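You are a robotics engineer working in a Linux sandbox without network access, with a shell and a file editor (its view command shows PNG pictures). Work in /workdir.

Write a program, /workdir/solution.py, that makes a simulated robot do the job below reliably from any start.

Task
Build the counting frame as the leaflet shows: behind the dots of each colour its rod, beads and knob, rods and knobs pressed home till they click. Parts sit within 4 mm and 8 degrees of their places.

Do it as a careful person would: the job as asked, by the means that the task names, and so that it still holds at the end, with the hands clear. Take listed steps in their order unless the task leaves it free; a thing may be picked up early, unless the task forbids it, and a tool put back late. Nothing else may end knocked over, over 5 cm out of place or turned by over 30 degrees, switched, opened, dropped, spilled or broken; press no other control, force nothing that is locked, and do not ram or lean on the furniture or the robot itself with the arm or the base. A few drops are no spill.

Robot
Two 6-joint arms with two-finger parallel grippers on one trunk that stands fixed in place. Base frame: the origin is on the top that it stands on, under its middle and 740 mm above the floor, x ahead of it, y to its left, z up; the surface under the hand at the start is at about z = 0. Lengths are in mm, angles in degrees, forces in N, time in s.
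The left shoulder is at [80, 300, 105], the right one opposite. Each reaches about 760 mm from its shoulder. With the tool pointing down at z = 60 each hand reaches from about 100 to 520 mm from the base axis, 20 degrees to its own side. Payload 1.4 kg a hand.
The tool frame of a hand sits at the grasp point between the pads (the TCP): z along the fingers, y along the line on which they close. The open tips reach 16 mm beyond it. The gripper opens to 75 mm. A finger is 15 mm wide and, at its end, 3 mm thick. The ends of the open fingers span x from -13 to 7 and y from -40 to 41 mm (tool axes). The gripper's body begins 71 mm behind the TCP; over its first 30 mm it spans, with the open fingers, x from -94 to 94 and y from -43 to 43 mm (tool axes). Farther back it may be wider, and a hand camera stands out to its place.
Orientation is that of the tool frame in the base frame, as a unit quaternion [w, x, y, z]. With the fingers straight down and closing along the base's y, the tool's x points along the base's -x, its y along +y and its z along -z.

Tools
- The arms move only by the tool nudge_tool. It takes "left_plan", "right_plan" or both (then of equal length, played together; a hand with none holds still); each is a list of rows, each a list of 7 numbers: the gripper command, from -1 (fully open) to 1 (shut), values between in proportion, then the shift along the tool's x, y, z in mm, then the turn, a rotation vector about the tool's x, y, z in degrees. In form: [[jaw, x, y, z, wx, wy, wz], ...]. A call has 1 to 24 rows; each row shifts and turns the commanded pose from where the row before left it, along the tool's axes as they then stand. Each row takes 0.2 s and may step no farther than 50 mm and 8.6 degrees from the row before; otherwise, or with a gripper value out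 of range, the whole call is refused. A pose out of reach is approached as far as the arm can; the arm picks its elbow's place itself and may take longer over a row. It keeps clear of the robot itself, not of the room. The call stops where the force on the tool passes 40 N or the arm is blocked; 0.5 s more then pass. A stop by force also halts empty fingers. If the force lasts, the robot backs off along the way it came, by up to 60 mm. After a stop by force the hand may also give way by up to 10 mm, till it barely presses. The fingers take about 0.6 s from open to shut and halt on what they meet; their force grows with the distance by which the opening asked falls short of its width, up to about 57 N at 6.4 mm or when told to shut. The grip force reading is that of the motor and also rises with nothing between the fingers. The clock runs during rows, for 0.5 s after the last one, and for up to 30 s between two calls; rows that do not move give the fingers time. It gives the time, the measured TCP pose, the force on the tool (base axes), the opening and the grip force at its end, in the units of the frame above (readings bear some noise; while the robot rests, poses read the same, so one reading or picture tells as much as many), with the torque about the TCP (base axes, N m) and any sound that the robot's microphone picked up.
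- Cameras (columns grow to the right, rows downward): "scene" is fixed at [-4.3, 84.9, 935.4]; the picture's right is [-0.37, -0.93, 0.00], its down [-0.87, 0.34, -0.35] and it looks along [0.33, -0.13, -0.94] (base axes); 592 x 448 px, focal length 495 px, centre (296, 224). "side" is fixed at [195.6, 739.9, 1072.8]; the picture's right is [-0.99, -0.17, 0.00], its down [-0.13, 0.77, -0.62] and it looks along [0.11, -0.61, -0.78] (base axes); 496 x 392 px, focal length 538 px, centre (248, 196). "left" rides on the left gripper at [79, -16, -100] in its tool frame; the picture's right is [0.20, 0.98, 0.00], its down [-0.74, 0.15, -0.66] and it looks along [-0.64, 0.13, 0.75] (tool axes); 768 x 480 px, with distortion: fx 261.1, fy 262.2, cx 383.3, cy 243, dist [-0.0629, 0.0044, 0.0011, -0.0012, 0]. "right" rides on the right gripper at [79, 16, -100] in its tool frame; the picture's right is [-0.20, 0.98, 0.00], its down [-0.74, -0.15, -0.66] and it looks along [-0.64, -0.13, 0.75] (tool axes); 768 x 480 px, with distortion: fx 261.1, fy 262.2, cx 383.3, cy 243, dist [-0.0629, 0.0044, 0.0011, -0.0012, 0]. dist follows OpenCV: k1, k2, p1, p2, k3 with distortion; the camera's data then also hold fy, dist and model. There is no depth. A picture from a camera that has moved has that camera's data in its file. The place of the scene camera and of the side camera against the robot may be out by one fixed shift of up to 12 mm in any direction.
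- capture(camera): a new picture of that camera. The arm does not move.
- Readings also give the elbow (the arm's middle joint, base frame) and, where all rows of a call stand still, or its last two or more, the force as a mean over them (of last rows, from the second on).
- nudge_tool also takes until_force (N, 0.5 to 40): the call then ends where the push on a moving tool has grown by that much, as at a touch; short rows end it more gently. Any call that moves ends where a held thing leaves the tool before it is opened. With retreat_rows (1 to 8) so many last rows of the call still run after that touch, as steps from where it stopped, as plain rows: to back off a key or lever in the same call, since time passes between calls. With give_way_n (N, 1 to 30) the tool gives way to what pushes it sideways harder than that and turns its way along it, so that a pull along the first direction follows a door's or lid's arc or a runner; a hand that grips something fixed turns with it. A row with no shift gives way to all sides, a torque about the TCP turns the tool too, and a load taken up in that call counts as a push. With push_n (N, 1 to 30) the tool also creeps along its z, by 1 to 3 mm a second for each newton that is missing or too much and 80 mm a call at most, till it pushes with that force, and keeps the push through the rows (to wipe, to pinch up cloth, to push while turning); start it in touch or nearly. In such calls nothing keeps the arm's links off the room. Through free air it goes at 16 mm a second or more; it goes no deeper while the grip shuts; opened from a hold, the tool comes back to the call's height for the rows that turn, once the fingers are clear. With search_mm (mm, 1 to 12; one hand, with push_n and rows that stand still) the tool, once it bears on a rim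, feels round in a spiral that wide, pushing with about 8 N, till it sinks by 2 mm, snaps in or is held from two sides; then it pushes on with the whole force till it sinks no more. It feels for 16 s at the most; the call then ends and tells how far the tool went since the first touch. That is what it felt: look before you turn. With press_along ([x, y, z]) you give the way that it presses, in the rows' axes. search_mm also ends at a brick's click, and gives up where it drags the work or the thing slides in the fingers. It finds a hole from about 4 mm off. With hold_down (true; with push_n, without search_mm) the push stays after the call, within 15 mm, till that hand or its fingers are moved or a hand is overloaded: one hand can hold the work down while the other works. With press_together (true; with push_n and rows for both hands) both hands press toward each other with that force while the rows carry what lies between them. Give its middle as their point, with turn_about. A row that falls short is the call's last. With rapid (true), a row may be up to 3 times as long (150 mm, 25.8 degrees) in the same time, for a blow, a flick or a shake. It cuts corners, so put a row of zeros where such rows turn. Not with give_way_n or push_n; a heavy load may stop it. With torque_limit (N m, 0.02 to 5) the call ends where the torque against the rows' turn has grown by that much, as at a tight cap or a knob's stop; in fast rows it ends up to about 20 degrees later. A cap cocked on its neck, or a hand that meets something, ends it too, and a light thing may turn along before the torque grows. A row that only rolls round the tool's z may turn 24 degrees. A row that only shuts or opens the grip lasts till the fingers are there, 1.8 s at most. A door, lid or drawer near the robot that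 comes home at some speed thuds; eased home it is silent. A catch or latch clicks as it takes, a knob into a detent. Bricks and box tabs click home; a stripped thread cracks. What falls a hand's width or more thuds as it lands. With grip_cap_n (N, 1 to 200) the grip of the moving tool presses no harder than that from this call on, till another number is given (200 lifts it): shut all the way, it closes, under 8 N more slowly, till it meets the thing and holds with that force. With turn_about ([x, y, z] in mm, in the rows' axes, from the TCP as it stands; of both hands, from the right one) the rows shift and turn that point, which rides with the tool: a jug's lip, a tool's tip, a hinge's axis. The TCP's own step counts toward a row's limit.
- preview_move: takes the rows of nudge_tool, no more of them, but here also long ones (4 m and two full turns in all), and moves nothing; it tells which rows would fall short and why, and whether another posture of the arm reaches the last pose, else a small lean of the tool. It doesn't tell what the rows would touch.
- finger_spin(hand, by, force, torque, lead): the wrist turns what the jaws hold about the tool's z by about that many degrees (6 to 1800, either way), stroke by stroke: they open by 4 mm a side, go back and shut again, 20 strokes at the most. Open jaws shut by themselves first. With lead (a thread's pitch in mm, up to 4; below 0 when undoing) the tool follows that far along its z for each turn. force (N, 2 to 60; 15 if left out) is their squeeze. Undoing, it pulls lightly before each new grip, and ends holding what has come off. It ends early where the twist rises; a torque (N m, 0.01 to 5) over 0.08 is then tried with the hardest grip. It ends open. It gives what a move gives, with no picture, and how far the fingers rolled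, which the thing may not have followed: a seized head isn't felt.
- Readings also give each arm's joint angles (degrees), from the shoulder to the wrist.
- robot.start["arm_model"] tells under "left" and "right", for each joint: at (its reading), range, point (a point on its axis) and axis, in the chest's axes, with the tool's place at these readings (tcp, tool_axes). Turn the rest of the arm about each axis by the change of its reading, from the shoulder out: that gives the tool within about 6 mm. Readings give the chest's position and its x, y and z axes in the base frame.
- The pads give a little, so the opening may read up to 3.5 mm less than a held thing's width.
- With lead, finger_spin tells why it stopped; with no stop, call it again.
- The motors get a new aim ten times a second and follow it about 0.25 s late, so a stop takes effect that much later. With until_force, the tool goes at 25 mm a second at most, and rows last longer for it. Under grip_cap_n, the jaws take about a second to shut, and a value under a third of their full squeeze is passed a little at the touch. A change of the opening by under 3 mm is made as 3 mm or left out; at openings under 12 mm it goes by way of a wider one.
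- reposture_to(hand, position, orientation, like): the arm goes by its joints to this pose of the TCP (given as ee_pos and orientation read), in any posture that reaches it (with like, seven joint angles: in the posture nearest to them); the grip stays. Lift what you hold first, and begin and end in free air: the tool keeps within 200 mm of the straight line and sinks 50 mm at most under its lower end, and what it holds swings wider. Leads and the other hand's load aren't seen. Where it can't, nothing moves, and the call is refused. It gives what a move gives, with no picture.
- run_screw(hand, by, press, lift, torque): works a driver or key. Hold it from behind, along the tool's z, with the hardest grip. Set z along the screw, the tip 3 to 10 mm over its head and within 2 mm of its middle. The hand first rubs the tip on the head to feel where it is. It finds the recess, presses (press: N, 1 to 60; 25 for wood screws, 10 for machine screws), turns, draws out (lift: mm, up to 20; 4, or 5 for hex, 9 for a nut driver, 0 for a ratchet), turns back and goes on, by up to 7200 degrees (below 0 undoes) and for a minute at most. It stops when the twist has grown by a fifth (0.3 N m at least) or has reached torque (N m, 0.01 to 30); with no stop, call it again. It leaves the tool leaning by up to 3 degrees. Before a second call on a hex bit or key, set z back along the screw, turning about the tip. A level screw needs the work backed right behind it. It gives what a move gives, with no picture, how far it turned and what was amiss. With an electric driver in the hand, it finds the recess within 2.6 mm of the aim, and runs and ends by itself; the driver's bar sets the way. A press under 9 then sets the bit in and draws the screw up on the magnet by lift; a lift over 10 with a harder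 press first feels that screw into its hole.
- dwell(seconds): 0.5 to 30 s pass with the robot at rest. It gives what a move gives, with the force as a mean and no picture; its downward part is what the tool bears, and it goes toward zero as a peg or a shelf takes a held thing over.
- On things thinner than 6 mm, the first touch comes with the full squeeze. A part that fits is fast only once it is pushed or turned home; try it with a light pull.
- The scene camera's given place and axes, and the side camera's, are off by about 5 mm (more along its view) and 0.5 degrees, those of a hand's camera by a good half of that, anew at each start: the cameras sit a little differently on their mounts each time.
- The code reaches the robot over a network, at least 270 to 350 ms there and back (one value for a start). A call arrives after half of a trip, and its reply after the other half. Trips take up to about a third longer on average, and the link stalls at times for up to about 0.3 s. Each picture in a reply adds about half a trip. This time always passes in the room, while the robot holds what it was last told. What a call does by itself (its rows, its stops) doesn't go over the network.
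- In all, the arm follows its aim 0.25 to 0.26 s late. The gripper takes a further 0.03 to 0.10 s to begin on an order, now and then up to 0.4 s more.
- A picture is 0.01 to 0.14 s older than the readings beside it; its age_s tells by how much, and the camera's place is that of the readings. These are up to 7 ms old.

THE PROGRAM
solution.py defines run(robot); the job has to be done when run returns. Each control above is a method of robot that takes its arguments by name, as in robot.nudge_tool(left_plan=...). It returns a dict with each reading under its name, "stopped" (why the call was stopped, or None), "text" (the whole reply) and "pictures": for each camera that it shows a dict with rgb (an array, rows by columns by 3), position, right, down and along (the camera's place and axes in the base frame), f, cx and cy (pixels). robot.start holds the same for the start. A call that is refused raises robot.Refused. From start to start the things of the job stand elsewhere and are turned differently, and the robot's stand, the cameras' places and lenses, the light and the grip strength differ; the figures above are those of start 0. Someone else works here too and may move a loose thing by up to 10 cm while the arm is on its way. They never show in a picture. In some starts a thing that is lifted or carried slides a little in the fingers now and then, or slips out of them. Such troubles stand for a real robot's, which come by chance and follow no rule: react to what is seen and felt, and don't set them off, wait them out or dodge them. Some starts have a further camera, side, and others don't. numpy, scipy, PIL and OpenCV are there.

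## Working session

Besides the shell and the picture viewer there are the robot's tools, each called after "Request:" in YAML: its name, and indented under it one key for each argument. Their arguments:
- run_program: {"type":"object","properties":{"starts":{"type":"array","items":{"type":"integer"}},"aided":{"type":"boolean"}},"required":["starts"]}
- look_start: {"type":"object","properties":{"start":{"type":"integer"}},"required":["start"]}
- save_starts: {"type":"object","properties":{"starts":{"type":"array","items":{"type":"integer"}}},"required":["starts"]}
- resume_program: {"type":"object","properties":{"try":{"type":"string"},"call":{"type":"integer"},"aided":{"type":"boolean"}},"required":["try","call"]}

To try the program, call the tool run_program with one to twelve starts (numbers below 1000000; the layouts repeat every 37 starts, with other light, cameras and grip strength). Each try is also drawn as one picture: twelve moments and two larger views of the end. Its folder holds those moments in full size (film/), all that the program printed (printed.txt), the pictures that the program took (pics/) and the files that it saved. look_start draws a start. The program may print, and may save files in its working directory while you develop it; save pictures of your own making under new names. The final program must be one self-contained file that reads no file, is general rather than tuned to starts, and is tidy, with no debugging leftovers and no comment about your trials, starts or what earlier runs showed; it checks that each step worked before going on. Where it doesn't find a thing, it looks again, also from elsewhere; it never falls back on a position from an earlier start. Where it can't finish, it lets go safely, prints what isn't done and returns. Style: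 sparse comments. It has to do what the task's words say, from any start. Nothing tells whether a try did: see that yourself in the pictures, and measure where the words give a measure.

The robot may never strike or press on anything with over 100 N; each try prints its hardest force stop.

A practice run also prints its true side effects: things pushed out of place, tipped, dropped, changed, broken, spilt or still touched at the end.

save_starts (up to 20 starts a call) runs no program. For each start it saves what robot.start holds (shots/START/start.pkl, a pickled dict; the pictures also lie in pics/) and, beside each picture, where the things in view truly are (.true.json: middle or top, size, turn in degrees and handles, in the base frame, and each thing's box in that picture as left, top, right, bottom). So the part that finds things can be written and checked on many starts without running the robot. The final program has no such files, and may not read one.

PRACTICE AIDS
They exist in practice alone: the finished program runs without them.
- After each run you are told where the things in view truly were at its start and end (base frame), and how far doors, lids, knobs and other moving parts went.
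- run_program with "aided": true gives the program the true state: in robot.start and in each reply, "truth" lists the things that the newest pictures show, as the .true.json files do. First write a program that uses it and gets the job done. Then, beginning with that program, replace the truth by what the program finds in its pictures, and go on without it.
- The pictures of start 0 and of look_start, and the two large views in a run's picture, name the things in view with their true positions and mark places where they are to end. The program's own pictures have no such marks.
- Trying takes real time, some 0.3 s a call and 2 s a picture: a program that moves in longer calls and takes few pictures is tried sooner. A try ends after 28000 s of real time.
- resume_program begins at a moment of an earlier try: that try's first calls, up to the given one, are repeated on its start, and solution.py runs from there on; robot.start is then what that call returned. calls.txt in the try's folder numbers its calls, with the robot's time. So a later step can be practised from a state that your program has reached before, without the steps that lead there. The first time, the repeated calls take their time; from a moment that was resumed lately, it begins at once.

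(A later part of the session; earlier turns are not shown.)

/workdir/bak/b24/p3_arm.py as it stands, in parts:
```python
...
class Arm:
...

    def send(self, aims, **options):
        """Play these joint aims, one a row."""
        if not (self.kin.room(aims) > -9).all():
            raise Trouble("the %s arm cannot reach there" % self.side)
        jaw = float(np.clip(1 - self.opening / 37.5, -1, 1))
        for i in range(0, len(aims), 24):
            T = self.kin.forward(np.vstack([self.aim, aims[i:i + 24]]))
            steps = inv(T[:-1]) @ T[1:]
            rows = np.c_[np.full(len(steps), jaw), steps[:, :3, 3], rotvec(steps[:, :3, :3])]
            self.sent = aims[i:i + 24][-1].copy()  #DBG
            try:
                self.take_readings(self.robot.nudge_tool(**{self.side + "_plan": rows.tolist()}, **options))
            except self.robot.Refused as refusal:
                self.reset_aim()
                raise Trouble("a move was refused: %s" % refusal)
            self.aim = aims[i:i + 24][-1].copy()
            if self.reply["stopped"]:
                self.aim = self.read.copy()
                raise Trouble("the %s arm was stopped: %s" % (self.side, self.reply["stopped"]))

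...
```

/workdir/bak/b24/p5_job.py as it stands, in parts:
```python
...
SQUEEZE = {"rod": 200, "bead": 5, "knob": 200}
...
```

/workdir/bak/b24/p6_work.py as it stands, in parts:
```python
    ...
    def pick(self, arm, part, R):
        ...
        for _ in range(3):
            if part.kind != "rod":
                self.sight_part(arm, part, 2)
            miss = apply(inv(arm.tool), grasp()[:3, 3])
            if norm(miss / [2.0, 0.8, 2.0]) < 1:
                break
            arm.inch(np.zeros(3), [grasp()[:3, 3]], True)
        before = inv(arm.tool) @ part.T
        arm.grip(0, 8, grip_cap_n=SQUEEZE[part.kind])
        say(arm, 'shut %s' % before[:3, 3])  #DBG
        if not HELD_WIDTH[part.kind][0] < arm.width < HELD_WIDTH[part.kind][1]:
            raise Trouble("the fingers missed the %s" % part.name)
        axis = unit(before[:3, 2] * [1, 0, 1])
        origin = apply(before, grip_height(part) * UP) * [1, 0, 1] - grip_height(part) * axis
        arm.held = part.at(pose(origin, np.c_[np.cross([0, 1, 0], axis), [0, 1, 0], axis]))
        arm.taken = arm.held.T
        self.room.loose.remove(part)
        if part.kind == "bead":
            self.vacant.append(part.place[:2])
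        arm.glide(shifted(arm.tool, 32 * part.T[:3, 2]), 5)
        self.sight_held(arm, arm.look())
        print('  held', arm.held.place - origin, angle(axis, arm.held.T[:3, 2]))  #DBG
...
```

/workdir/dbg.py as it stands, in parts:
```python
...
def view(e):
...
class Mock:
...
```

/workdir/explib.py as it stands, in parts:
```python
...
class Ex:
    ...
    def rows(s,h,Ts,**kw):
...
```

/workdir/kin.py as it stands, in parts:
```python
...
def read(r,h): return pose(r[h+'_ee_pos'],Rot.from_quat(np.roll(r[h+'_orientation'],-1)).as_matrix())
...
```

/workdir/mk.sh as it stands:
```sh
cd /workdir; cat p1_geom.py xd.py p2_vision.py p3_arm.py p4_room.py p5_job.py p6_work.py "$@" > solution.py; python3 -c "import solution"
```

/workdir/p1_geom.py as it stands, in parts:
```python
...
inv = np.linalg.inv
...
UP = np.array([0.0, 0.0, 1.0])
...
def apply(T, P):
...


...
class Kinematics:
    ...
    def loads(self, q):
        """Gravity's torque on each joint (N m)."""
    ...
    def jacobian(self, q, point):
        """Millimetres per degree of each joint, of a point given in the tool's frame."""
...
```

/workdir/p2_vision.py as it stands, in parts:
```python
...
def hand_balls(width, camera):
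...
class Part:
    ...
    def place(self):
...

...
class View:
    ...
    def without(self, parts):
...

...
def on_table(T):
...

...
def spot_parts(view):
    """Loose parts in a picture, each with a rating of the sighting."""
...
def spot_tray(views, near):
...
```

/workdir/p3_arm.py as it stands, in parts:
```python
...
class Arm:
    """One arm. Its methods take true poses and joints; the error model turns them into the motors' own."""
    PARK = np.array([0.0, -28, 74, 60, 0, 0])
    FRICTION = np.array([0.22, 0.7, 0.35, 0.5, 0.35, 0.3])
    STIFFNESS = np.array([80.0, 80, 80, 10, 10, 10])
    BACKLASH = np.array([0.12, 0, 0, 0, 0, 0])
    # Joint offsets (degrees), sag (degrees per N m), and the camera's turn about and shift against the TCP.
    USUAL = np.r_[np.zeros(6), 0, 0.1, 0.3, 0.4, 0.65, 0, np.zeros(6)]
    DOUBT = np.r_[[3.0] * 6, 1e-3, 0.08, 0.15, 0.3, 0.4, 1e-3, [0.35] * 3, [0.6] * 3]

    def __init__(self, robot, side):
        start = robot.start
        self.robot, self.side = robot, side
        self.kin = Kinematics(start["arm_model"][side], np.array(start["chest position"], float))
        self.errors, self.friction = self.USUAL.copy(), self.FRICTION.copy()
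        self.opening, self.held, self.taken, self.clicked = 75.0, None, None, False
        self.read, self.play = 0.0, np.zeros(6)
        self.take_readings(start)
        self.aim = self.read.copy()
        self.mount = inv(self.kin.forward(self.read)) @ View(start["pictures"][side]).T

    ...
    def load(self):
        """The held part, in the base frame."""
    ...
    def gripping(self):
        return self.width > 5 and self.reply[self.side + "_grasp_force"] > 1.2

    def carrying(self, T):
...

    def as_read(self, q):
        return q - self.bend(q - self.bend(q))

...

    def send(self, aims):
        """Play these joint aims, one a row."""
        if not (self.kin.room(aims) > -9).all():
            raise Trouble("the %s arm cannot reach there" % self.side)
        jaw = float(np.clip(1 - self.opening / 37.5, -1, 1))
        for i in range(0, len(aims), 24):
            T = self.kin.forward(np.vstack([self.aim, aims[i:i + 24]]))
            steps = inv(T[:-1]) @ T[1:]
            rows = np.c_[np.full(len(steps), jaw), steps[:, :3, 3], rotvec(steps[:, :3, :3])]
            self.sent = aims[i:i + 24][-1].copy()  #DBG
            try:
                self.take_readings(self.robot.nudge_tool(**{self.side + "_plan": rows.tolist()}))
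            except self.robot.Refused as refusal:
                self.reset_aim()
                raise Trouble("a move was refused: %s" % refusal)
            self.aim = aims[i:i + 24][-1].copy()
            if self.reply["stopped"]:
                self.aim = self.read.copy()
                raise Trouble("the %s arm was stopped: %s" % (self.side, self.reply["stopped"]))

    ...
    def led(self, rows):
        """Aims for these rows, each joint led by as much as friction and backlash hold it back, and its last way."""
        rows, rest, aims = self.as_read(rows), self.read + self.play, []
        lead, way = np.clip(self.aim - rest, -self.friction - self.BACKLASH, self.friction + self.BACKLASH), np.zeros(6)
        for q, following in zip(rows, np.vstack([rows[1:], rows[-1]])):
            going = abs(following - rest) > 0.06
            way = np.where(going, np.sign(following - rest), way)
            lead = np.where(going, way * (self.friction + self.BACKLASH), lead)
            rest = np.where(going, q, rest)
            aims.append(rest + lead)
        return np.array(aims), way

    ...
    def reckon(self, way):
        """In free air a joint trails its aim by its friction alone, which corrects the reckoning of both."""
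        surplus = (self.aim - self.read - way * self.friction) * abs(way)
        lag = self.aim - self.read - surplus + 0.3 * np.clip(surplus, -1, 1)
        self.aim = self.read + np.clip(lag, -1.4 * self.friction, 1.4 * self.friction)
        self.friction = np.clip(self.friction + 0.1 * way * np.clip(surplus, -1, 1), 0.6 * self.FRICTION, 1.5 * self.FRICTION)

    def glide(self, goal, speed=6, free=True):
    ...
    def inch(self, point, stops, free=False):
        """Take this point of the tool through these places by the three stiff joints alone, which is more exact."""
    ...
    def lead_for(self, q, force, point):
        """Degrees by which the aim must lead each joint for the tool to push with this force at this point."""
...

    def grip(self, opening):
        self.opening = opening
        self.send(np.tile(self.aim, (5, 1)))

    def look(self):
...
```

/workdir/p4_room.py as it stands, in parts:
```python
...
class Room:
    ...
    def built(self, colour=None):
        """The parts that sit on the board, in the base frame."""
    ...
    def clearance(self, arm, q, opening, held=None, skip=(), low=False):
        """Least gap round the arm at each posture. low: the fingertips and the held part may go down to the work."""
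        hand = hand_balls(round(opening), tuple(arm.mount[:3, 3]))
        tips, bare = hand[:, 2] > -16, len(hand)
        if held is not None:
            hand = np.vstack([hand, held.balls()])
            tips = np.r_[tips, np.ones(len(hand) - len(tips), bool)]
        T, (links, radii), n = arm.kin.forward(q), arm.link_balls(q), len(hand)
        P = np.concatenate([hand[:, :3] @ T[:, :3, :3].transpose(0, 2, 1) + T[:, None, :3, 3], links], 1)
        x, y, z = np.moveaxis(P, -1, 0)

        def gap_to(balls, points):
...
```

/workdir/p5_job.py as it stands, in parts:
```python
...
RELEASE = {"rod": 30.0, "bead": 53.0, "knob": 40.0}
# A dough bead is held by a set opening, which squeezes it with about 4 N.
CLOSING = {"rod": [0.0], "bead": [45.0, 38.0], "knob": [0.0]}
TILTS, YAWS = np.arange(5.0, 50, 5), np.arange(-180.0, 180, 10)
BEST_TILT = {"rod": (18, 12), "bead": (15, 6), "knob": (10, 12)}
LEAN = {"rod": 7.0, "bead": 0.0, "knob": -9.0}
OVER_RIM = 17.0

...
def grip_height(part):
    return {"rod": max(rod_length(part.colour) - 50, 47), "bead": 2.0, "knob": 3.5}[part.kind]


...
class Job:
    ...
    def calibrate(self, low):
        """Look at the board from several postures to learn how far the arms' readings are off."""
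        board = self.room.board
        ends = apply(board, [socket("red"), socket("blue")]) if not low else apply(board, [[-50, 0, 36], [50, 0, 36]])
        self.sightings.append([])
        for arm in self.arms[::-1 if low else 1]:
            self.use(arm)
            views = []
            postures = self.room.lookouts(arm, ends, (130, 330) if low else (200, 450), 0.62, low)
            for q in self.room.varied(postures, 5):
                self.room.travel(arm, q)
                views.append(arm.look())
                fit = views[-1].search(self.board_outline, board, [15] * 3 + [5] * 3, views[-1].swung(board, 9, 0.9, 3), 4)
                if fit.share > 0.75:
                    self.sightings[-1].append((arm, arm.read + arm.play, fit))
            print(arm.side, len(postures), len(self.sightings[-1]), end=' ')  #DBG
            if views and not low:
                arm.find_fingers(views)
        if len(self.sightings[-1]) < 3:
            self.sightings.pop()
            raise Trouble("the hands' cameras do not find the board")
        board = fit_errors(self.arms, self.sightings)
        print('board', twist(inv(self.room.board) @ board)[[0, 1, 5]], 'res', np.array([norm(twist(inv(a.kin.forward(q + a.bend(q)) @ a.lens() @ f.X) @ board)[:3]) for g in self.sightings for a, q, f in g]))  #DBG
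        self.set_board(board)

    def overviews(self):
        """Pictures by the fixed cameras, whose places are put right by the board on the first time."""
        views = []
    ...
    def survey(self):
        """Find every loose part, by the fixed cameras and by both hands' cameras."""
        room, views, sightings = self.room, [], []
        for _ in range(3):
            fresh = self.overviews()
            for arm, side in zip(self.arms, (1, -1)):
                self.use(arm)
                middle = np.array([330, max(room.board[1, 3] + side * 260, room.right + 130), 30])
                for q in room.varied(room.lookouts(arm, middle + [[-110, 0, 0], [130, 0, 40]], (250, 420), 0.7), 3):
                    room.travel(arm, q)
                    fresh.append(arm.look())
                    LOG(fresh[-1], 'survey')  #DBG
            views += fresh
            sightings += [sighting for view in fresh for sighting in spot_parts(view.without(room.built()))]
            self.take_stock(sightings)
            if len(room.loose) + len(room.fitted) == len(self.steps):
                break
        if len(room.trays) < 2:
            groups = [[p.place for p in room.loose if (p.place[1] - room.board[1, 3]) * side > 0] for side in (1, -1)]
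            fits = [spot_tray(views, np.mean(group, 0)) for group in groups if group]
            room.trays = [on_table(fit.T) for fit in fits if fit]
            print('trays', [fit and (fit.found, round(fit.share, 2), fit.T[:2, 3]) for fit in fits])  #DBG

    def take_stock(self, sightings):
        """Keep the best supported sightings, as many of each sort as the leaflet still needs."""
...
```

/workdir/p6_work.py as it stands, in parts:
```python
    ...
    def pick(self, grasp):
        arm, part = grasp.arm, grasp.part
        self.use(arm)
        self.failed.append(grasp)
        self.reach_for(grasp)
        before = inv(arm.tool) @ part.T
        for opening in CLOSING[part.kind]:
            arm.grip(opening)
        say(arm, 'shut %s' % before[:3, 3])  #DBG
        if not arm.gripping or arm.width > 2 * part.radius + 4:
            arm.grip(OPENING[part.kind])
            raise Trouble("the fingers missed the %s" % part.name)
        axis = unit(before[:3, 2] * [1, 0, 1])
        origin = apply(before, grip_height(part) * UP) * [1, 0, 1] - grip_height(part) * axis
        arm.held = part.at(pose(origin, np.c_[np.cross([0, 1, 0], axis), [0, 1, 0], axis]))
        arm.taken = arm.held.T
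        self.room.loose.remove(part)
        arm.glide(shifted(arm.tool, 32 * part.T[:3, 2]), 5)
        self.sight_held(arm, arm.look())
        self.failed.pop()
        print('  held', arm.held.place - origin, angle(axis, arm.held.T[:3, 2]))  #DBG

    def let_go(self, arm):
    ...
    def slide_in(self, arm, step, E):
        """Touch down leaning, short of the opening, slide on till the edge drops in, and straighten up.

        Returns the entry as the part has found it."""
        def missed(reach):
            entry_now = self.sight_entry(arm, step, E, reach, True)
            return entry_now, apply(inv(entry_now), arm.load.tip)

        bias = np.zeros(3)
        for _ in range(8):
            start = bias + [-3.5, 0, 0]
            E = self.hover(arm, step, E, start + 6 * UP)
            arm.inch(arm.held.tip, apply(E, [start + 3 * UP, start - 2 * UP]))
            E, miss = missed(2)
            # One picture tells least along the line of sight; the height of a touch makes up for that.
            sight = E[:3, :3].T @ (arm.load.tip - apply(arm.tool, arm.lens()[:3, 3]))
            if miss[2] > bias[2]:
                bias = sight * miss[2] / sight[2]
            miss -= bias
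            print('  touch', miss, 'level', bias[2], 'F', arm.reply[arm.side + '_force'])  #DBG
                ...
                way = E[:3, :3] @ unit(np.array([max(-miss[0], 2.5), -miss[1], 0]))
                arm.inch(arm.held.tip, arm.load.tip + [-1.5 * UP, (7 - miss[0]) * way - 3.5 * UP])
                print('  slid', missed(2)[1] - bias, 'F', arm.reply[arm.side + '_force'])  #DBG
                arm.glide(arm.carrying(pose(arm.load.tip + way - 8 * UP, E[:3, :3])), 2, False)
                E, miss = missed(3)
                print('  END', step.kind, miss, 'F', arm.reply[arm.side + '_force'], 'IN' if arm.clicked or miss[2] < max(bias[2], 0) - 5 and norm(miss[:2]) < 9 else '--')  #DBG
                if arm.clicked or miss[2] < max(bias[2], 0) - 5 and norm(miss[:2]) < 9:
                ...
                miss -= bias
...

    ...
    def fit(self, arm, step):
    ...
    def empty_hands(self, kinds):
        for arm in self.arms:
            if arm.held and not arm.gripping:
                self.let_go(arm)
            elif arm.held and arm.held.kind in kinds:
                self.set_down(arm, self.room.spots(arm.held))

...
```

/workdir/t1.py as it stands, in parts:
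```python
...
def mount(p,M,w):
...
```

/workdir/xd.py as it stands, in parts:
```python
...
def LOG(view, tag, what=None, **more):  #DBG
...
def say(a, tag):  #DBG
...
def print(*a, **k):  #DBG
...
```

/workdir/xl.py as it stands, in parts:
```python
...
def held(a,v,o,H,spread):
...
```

```bash
cd /workdir && sh mk.sh && cat > t21.py <<'E'
from dbg import *
np.set_printoptions(precision=2,suppress=True,linewidth=200)
K=Job(Mock(0)).arms[1].kin
R=[]
for d in sorted(glob.glob('runs/02[35]_start*/calls.pkl')):
    C=pickle.load(open(d,'rb'));last={}
    for c in C:
        p=last.get(c[1]);last[c[1]]=c
        if p is None or c[10] is None or c[7] or c[2]==0: continue
        R.append(np.r_[c[10]-c[8],c[8]-p[8],K.loads(c[8])])
R=np.array(R)
for j in range(6):
    m=(abs(R[:,6+j])>1.5)&(abs(R[:,j])<3);w=np.sign(R[m,6+j]);l=abs(R[m,12+j])
    A=np.c_[w,w*l,np.ones(len(w)),R[m,12+j]];x=np.linalg.lstsq(A,R[m,j],rcond=None)[0]
    print(j,m.sum(),x,'load',np.percentile(R[m,12+j],[5,50,95]),'res',np.median(abs(A@x-R[m,j])).round(2))
    if l.max()>0:
        e=np.percentile(l,[0,20,40,60,80,95,100])
        print('   ',[(round(l[k].mean(),1),round((np.median(R[m,j][k&(w>0)])-np.median(R[m,j][k&(w<0)]))/2,2)) for a,b in zip(e,e[1:]) for k in [(l>=a)&(l<=b)]])
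a=Job(Mock(0)).arms[1]
for q in ([50.8,27.8,56.3,70,-0.5,-0.9],[44.8,9.9,90,50,-2.2,-4.5],[37.3,23.7,76.8,73.9,-3.2,-27.4],[26.5,11.5,93.9,62.9,-0.2,3.5]):
    q=np.array(q);J=a.kin.jacobian(q,np.zeros(3));print(a.kin.loads(q),a.lead_for(q,UP,np.zeros(3))@J, (J[:3].T*0.0573*57.3/80)@J[:3]@UP)
E
python3 t21.py 2>&1 | sed 's/np.float64//g'
```

```text
0 1979 [ 0.23  0.   -0.02  0.  ] load [0. 0. 0.] res 0.17
1 2333 [ 0.12  0.08 -0.03 -0.01] load [-0.21  3.91  8.7 ] res 0.19
    [((0.3), (0.1)), ((1.9), (0.25)), ((3.9), (0.44)), ((5.8), (0.58)), ((7.5), (0.72)), ((9.8), (0.74))]
2 2299 [-0.29  0.16 -0.69  0.14] load [3.61 4.72 5.18] res 0.25
    [((3.9), (0.42)), ((4.6), (0.4)), ((4.7), (0.46)), ((4.9), (0.47)), ((5.1), (0.54)), ((5.3), (0.54))]
3 2077 [ 0.25  0.29 -0.05  0.09] load [0.08 0.55 1.17] res 0.22
    [((0.2), (0.29)), ((0.4), (0.4)), ((0.6), (0.44)), ((0.7), (0.45)), ((1.1), (0.53)), ((1.2), (0.52))]
4 1881 [0.34 1.21 0.01 0.09] load [-0.2   0.    0.24] res 0.22
    [((0.0), (0.31)), ((0.0), (0.4)), ((0.1), (0.43)), ((0.1), (0.54)), ((0.2), (0.53)), ((0.3), (0.62))]
5 2074 [ 0.42  0.   -0.    0.  ] load [0. 0. 0.] res 0.18
[0.   8.57 4.82 0.52 0.   0.  ] [1.24 1.51 4.67] [0.08 0.1  3.42]
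[0.   6.54 5.16 0.6  0.01 0.  ] [2.19 2.11 4.77] [0.47 0.47 3.2 ]
[0.   7.89 4.67 0.1  0.01 0.  ] [0.28 0.46 2.7 ] [0.5  0.38 2.17]
[0.   6.4  4.8  0.23 0.   0.  ] [1.16 0.51 2.56] [0.7  0.35 2.04]
```

```bash
cd /workdir && awk '/^== red knob/{f=1} f' runs/023_start6/debug.txt | grep -E "^==|touch|slid|END|home|fit burden|TROUBLE|held" | head -48 | cut -c1-130; echo; for s in 1 4; do awk '/^== red knob/{f=1} f' runs/023_start$s/debug.txt | grep -E "^==|touch|slid|END|home|fit burden|TROUBLE|held" | head -24 | cut -c1-130; done
```

```text
== red knob right burden 7 tilt 25  1247.8 [ 252.2 -604.9   19.6]
  held [-0.1  0.3  1. ] 4.582881863894133e-10
  fit burden 0 yaw -10 [-16.5 -20.6 123.3  43.1   3.3   5.3]
  touch [-7.2  0.2  0. ] level -2.2782555478235906 F [-0.8, 1.1, 1.3]
  slid [-7.   0.7 -8.1] F [-6.8, 0.4, -0.9]
  END knob [-7.1  0.8 -8.7] F [-5.9, 1.2, 2.5] --
  touch [ 2.1 -0.1  0. ] level -0.4840379920380684 F [-4.3, 1.5, 1.5]
  touch [-10.5   1.   -0. ] level -3.859476737978795 F [-1.7, 0.9, 0.9]
  slid [-9.6  1.  -6.9] F [-8.0, 1.0, 1.1]
  END knob [-9.9  1.1 -7.5] F [-6.1, 0.7, 2.1] --
  touch [ 1.4 -0.4  0. ] level -0.6146015437620207 F [-4.0, 2.2, -0.9]
  touch [-9.6  0.8  0. ] level -3.5982287205135037 F [-1.3, 0.1, -0.3]
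  slid [-9.3  1.  -7. ] F [-7.0, -0.1, 0.7]
  END knob [-9.4  1.2 -7.5] F [-5.5, 0.5, 2.0] --
  touch [ 1.8 -0.2  0. ] level -0.3535788569426188 F [-4.2, 1.3, 0.5]
  touch [-8.6  1.1  0. ] level -2.9972534114188534 F [-0.7, 0.7, 0.8]
  slid [-7.9  0.9 -7.6] F [-7.0, 3.1, 0.2]
  END knob [-8.1  1.3 -8.1] F [-6.6, -0.3, 1.9] --
  touch [ 2.3 -0.9  0. ] level -0.19752118817862652 F [-4.8, 1.3, -0.4]
  touch [-9.   0.4  0. ] level -2.8166942118977545 F [-2.4, 1.7, 0.4]
  slid [-7.7  1.1 -7.5] F [-7.7, 1.0, -0.3]
  END knob [-8.   1.3 -8.2] F [-5.7, 0.8, 2.5] --
  touch [ 2.1 -0.6  0. ] level -0.458677802918217 F [-4.2, 2.0, 0.0]
TROUBLE the red knob does not find its way in 1439.1 202
  fit burden 0 yaw -10 [-16.8 -20.6 123.3  43.1   4.    5.6]
  touch [-8.  1.  0.] level -2.1637306955561826 F [-1.2, -0.1, 2.1]
  slid [-6.1  0.5 -8.6] F [-5.9, 2.2, -0.2]
  END knob [-6.2  0.7 -9.2] F [-4.7, 0.4, 1.7] --
  touch [ 1.9 -0.8  0. ] level -0.458018015133149 F [-6.4, 1.5, 0.2]
  touch [-5.9  0.4  0. ] level -1.7847129556555217 F [1.9, -0.4, 2.4]
  slid [-5.4  0.4 -0.6] F [-7.6, 2.8, 2.2]
  END knob [-5.5  0.8 -0.8] F [-5.7, 1.1, 1.1] --
  touch [ 2.1 -1.1  0. ] level -0.4616637816958331 F [-6.4, 2.8, -0.4]
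  touch [-6.9  1.1  0. ] level -2.204470603027346 F [-0.6, -0.4, 1.4]
  slid [-6.5  0.7 -8.2] F [-5.0, 2.6, -2.0]
  END knob [-6.4  1.1 -8.8] F [-5.7, 0.6, 1.9] --
  touch [ 2.2 -1.   0. ] level -0.3465925731329804 F [-3.3, 2.4, 0.8]
  touch [-8.3  1.3  0. ] level -2.884697619104756 F [-2.6, -0.5, -0.1]
  slid [-7.8  0.9 -7.7] F [-6.3, 3.1, -0.7]
  END knob [-7.6  1.3 -8.3] F [-5.8, 0.4, 2.8] --
  touch [ 3.6 -1.   0. ] level -0.18264416870287903 F [-4.3, 0.9, 0.7]
  touch [-10.    1.4   0. ] level -3.0559078873558008 F [-1.3, 0.0, -0.1]
  slid [-8.5  0.7 -7.3] F [-6.1, 1.8, -0.6]
  END knob [-8.5  0.8 -7.8] F [-5.0, 0.6, 1.2] --
  touch [ 1.8 -1.1  0. ] level -0.4524864316073547 F [-3.3, 0.7, 0.5]
TROUBLE the red knob does not find its way in 1613.8 244
  fit burden 0 yaw -10 [-16.6 -20.6 123.3  43.    3.9   5.5]
  touch [-6.2 -0.   0. ] level -1.6910373596755335 F [-2.7, 0.5, -1.3]

== red knob right burden 4 tilt 15  1378.2 [ 354.9 -280.4   19.6]
  held [-0.3  0.8  1.1] 4.3096350675645633e-10
  fit burden 0 yaw 40 [36.9 16.5 84.3 55.1  1.   2.9]
  touch [ 1.2 -0.1  0. ] level 1.8222605380481836 F [-3.5, -1.1, 0.2]
  touch [ 4.8 -0.6  0. ] level 5.443027403139297 F [-3.2, -1.5, -1.1]
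  touch [-1.2  0.1  0. ] level 3.313661176867811 F [1.9, 1.2, 1.1]
  slid [ 6.6  0.3 -1.8] F [-3.2, -2.9, -1.4]
  END knob [ 7.8 -0.3 -2.4] F [-5.1, -3.8, -1.1] --
  touch [-6.6 -0.3  0. ] level -1.0514039772525194 F [-2.1, -0.4, -0.2]
  slid [-3.5 -0.2  0.7] F [-5.5, -5.8, 0.3]
  END knob [-5.2  0.9 -4. ] F [-6.5, -5.2, -2.7] IN
  home [-0.6  0.2  1.8]
== yellow knob right burden 4 tilt 15  1506.4 [ 399.2 -184.6   19.6]
  held [-1.   0.6  0.8] 6.983071174116715e-10
  fit burden 0 yaw 40 [44.8  5.3 89.5 61.  -1.7 -4.3]
  touch [-9.7  1.4  0. ] level -3.845925247540407 F [-1.3, -0.9, 1.5]
  slid [ 0.  -0.3 -4.1] F [-4.6, -2.9, 0.4]
  END knob [-9.2  1.1 -4.6] F [-5.5, -4.4, 0.7] --
  touch [5.2 0.1 0. ] level 1.9978236440588117 F [-3.3, -1.4, 2.2]
  touch [-1.5 -0.3  0. ] level 3.411767543645226 F [-0.3, 0.3, 1.8]
  slid [ 6.1  1.3 -0.8] F [-3.0, -3.5, -3.0]
  END knob [ 4.7  1.8 -2.8] F [-4.2, -3.6, -1.0] --
  touch [-4.4  0.8  0. ] level 0.18360816375627564 F [0.7, -0.6, 1.9]
  slid [-3.3  0.4 -4.1] F [-5.2, -3.6, -2.6]
== red knob right burden 3 tilt 5  1178.9 [ 299.4 -507.3   19.6]
  held [1.7 0.4 0. ] 7.112119309852172e-10
  fit burden 0 yaw 0 [ 10.8  21.   77.5  67.2  -3.  -10.8]
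  touch [-2.4  0.   0. ] level 0.4597861334679578 F [0.2, -0.6, 3.3]
  slid [-2.   0.6 -3.5] F [-8.7, -0.7, -1.9]
  END knob [-2.1  0.6 -8. ] F [-12.0, -1.7, -2.7] IN
  home [ 0.  -0.2  2.3]
== yellow knob right burden 3 tilt 5  1247.3 [ 370.9 -431.6   19.6]
  held [ 0.2 -0.   0.3] 7.151471920155214e-11
  fit burden 0 yaw 0 [ 12.5   5.1  89.8  70.9  -3.3 -12.4]
  touch [-6.9  1.6  0. ] level -3.0949248770257185 F [-1.4, -0.2, 0.5]
  slid [-6.4  1.6 -3.5] F [-6.0, 1.6, -1.8]
  END knob [-6.9  1.4 -4.2] F [-5.2, -0.3, 0.3] --
  touch [ 5.5 -1.3  0. ] level 3.4174091925298455 F [-4.5, -1.7, 4.1]
  touch [-4.4  1.   0. ] level 1.533001247691601 F [0.6, -0.8, 1.2]
  slid [-1.8  0.6 -1.2] F [-3.5, 0.9, 0.1]
  END knob [-1.9  0.8 -8.3] F [-4.9, -0.5, -3.1] IN
  home [-0.6  0.7  0.9]
== green knob right burden 3 tilt 10  1337.3 [ 305.4 -430.3   19.6]
  held [ 1.   0.6 -0.2] 6.656150327666378e-10
  fit burden 0 yaw 10 [ 13.5 -12.2  98.3  74.9  -1.2  -3.4]
  touch [-6.1  1.6  0. ] level -2.7509959599983067 F [-0.7, -1.7, 0.9]
  slid [-2.7  0.5 -5.4] F [-5.2, 0.0, -3.9]
  END knob [-3.1  0.2 -9.4] F [-3.2, -0.1, 1.2] IN
```

```bash
cd /workdir && mkdir -p bak/b29 && cp p*.py bak/b29/ && python3 - <<'E'
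import re
def sub(f, a, b, n=1):
    s=open(f).read()
    assert s.count(a)>=1, (f,a)
    assert n==0 or s.count(a)==n, (f,a,s.count(a))
    open(f,'w').write(s.replace(a,b))
open('ed.py','w').write('''def sub(f, a, b, n=1):
    s=open(f).read()
    assert s.count(a)>=1, (f,a)
    assert n==0 or s.count(a)==n, (f,a,s.count(a))
    open(f,'w').write(s.replace(a,b))
def between(f, a, b, new):
    s=open(f).read()
    i=s.index(a); j=s.index(b,i+1) if b else len(s)
    open(f,'w').write(s[:i]+new+s[j:])
''')
f='p3_arm.py'
sub(f,"    FRICTION = np.array([0.22, 0.7, 0.35, 0.5, 0.35, 0.3])\n",
"""    # Degrees by which friction holds each joint back: unloaded, and more for each N m.
    FRICTION = np.array([[0.23, 0.12, 0.1, 0.26, 0.33, 0.4], [0, 0.08, 0.08, 0.27, 1.0, 0]])
""")
sub(f,"self.errors, self.friction = self.USUAL.copy(), self.FRICTION.copy()","self.errors, self.stickiness = self.USUAL.copy(), np.ones(6)")
sub(f,"""        return self.width > 5 and self.reply[self.side + "_grasp_force"] > 1.2
""","""        return self.opening == 0 and self.width > 5
""")
sub(f,"    def as_read(self, q):","""    def friction(self, q):
        return self.stickiness * (self.FRICTION[0] + self.FRICTION[1] * abs(self.kin.loads(q)))

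    def as_read(self, q):""")
sub(f,"def send(self, aims):","def send(self, aims, **options):")
sub(f,'rows.tolist()}))','rows.tolist()}, **options))')
sub(f,"""        lead, way = np.clip(self.aim - rest, -self.friction - self.BACKLASH, self.friction + self.BACKLASH), np.zeros(6)
        for q, following in zip(rows, np.vstack([rows[1:], rows[-1]])):
""","""        lags = self.friction(rows) + self.BACKLASH
        lead, way = np.clip(self.aim - rest, -lags[0], lags[0]), np.zeros(6)
        for q, following, lag in zip(rows, np.vstack([rows[1:], rows[-1]]), lags):
""")
sub(f,"way * (self.friction + self.BACKLASH), lead)","way * lag, lead)")
sub(f,"""        surplus = (self.aim - self.read - way * self.friction) * abs(way)
""","""        friction = self.friction(self.read)
        surplus = (self.aim - self.read - way * friction) * abs(way)
""")
sub(f,"""np.clip(lag, -1.4 * self.friction, 1.4 * self.friction)
        self.friction = np.clip(self.friction + 0.1 * way * np.clip(surplus, -1, 1), 0.6 * self.FRICTION, 1.5 * self.FRICTION)
""","""np.clip(lag, -1.3 * friction - 0.05, 1.3 * friction + 0.05)
        self.stickiness = np.clip(self.stickiness + 0.15 * way * np.clip(surplus, -1, 1), 0.65, 1.5)
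""")
sub(f,"""    def grip(self, opening):
        self.opening = opening
        self.send(np.tile(self.aim, (5, 1)))
""","""    def give(self):
        \"\"\"Millimetres by which the aim must sink for each newton of downward push.\"\"\"
        return self.lead_for(self.joints, UP, np.zeros(3)) @ self.kin.jacobian(self.joints, np.zeros(3))[:, 2]

    def grip(self, opening, rows=5, **options):
        self.opening = opening
        self.send(np.tile(self.aim, (rows, 1)), **options)
""")
f='p4_room.py'
sub(f,"""        hand = hand_balls(round(opening), tuple(arm.mount[:3, 3]))
""","""        if len(q) > 100:
            return np.concatenate([self.clearance(arm, q[i:i + 100], opening, held, skip, low) for i in range(0, len(q), 100)])
        hand = hand_balls(round(opening), tuple(arm.mount[:3, 3]))
""")
f='p5_job.py'
sub(f,"""# A dough bead is held by a set opening, which squeezes it with about 4 N.
CLOSING = {"rod": [0.0], "bead": [45.0, 38.0], "knob": [0.0]}
""","""SQUEEZE = {"rod": 200, "bead": 2, "knob": 200}
""")
sub(f,"OVER_RIM = 17.0","OVER_RIM = 14.0")
sub(f,'"bead": 2.0, "knob": 3.5}','"bead": 5.0, "knob": 6.0}')
sub(f,"""        room, views, sightings = self.room, [], []
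        for _ in range(3):
            fresh = self.overviews()
""","""        room, sightings = self.room, []
        for _ in range(3):
            views = self.overviews()
""")
sub(f,"""                    fresh.append(arm.look())
                    LOG(fresh[-1], 'survey')  #DBG
            views += fresh
            sightings += [sighting for view in fresh for sighting in spot_parts(view.without(room.built()))]
            self.take_stock(sightings)
            if len(room.loose) + len(room.fitted) == len(self.steps):
                break
        if len(room.trays) < 2:
            groups = [[p.place for p in room.loose if (p.place[1] - room.board[1, 3]) * side > 0] for side in (1, -1)]
            fits = [spot_tray(views, np.mean(group, 0)) for group in groups if group]
            room.trays = [on_table(fit.T) for fit in fits if fit]
            print('trays', [fit and (fit.found, round(fit.share, 2), fit.T[:2, 3]) for fit in fits])  #DBG
""","""                    views.append(arm.look())
                    LOG(views[-1], 'survey')  #DBG
            sightings += [sighting for view in views for sighting in spot_parts(view.without(room.built()))]
            self.take_stock(sightings)
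            if len(room.trays) < 2:
                self.find_trays(views)
            if len(room.loose) + len(room.fitted) == len(self.steps):
                break

    def find_trays(self, views):
        room = self.room
        groups = [[p.place for p in room.loose if (p.place[1] - room.board[1, 3]) * side > 0] for side in (1, -1)]
        fits = [spot_tray(views, np.mean(group, 0)) for group in groups if group]
        room.trays = max(room.trays, [on_table(fit.T) for fit in fits if fit], key=len)
        print('trays', [fit and (fit.found, round(fit.share, 2), fit.T[:2, 3]) for fit in fits])  #DBG
""")
f='p6_work.py'
sub(f,"""        for opening in CLOSING[part.kind]:
            arm.grip(opening)
        say(arm, 'shut %s' % before[:3, 3])  #DBG
""","""        arm.grip(0, 8, grip_cap_n=SQUEEZE[part.kind])
        say(arm, 'shut %s' % before[:3, 3])  #DBG
        if arm.reply[arm.side + "_grasp_force"] < 1.8:
            arm.grip(0, grip_cap_n=SQUEEZE[part.kind] + (part.kind == "bead"))
            say(arm, 'more')  #DBG
""")
sub(f,"""            arm.inch(arm.held.tip, apply(E, [start + 3 * UP, start - 2 * UP]))
            E, miss = missed(2)
""","""            arm.inch(arm.held.tip, apply(E, [start + 3 * UP, start - 2.5 * UP]))
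            if apply(inv(E), arm.load.tip)[2] > 0.5:
                print('  high', apply(inv(E), arm.load.tip)[2], give)  #DBG
                arm.inch(arm.held.tip, apply(E, [start - (1 + 1.5 * give) * UP]))
            E, miss = missed(2)
""")
sub(f,"""        bias = np.zeros(3)
        for _ in range(8):
""","""        bias, give = np.zeros(3), arm.give()
        for _ in range(8):
""")
sub(f,"arm.load.tip + [-1.5 * UP, (7 - miss[0]) * way - 3.5 * UP])","arm.load.tip + [-0.5 * give * UP, (7 - miss[0]) * way - 1.2 * give * UP])")
sub(f,"arm.load.tip + way - 8 * UP, E","arm.load.tip + way - (4 + 1.5 * give) * UP, E")
sub(f,"miss[2] < max(bias[2], 0) - 5 and","miss[2] < min(bias[2], 2.5) - 5 and",2)
sub(f,"""            if arm.held and not arm.gripping:
                self.let_go(arm)
""","""            if arm.opening == 0 and not (arm.held and arm.gripping):
                arm.held = None
                arm.grip(max(arm.width + 12, 34))
""")
E
sh mk.sh; grep -n "bias" p6_work.py
```

```text
202:        bias, give = np.zeros(3), arm.give()
204:            start = bias + [-3.5, 0, 0]
213:            if miss[2] > bias[2]:
214:                bias = sight * miss[2] / sight[2]
215:            miss -= bias
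216:            print('  touch', miss, 'level', bias[2], 'F', arm.reply[arm.side + '_force'])  #DBG
220:                print('  slid', missed(2)[1] - bias, 'F', arm.reply[arm.side + '_force'])  #DBG
223:                print('  END', step.kind, miss, 'F', arm.reply[arm.side + '_force'], 'IN' if arm.clicked or miss[2] < min(bias[2], 2.5) - 5 and norm(miss[:2]) < 9 else '--')  #DBG
224:                if arm.clicked or miss[2] < min(bias[2], 2.5) - 5 and norm(miss[:2]) < 9:
225:                    return E @ pose(miss * [1, 1, 0] + max(bias[2], 0) * UP)
226:                bias = sight * miss[2] / sight[2]
227:                miss -= bias
228:            bias *= min(1, 6 / max(norm(bias), 1))
```

```bash
cd /workdir && python3 - <<'E'
from ed import *
f='p6_work.py'
sub(f,"miss[2] < min(bias[2], 2.5) - 5 and","miss[2] < np.clip(bias[2], 0, 2.5) - 5 and",2)
sub(f,"""            if arm.opening == 0 and not (arm.held and arm.gripping):
""","""            if arm.opening == 0:
                arm.grip(0, 8)
            if arm.opening == 0 and not (arm.held and arm.gripping):
""")
E
sh mk.sh; cat dbg.py; (time python3 t6.py 0 | tail -20) 2>&1 | cut -c1-200
```

```text
exec(''.join(open(f).read() for f in ('p1_geom.py','xd.py','p2_vision.py','p3_arm.py','p4_room.py','p5_job.py','p6_work.py')))
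from mont import load,S
from ana import grid
import glob,pickle
def log(run,s='*'):
    L=pickle.load(open(glob.glob(f'runs/{run:03d}_start{s}/log.pkl')[0],'rb'))
    return L
def bgr(e): return cv2.imdecode(np.frombuffer(e['png'],np.uint8),1)
def view(e):
    T=e['T'];return View(dict(rgb=bgr(e)[...,::-1],f=e['focal'][0],fy=e['focal'][1],cx=e['middle'][0]+.5,cy=e['middle'][1]+.5,dist=e['dist'],right=T[:3,0],down=T[:3,1],along=T[:3,2],position=T[:3,3]))
def crop(e,box,k): return cv2.resize(np.ascontiguousarray(bgr(e)[box[1]:box[3],box[0]:box[2]]),None,fx=k,fy=k,interpolation=cv2.INTER_CUBIC if k>1 else cv2.INTER_AREA)
def draw(v,im,outline,T,col=(255,0,255),k=1,o=(0,0)):
    for kind,P,N in outline(apply(inv(T),v.T[:3,3])):
        if len(P):
          for u in (v.project(apply(T,P))-o+.5)*k-.5: cv2.circle(im,tuple(np.rint(u*8).astype(int).tolist()),8,col,-1,cv2.LINE_AA,3)
def sheet(L,box=None,k=.55,n=3,name='v/a.png'):
    ims=[]
    for e in L:
        im=crop(e,box,k) if box else cv2.resize(bgr(e),(int(768*k),int(480*k)),interpolation=cv2.INTER_AREA)
        cv2.putText(im,e['tag'],(4,16),0,.5,(255,0,255),2);ims.append(im)
    cv2.imwrite(name,grid(ims,n))
import json,os
def pics(run,s,cam=None):
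    fs=sorted([f for f in glob.glob(f'runs/{run:03d}_start{s}/pics/*.json') if '/000_' not in f and 'true' not in f],key=lambda f:int(os.path.basename(f).split('_')[0]))
    return [f for f in fs if cam is None or any(c in os.path.basename(f) for c in cam)]
def pic(f):
    j=json.load(open(f));j['rgb']=cv2.imread(f[:-4]+'png')[...,::-1];return j
class Mock:
    def __init__(s,n): s.start=pickle.load(open(f'shots/{n}/start.pkl','rb'))
def replay(arm,f,mount0):
    """view with the arm set to the readings of picture file f"""
    j=pic(f);v=View(j);arm.read=arm.kin.inverse(v.T@inv(mount0));arm.aim=arm.read.copy();arm.play=np.zeros(6)
    v.T=arm.kin.forward(arm.read+arm.bend(arm.read))@arm.lens()
    return v.hide([apply(v.T@inv(arm.lens()),P) for P in hand_hulls(arm.width)],3)
0 2 10s
2 2 11s
4 2 11s
6 2 10s
8 1 10s
10 2 10s
12 2 11s
14 2 10s gr:r45(23)
16 2 11s
18 2 9s gb:r25(26)
20 2 11s
22 2 11s
25 2 11s
27 2 11s
29 2 9s
31 2 10s
33 2 11s
35 2 24s

real	4m18.627s
user	3m51.824s
sys	0m15.286s
```

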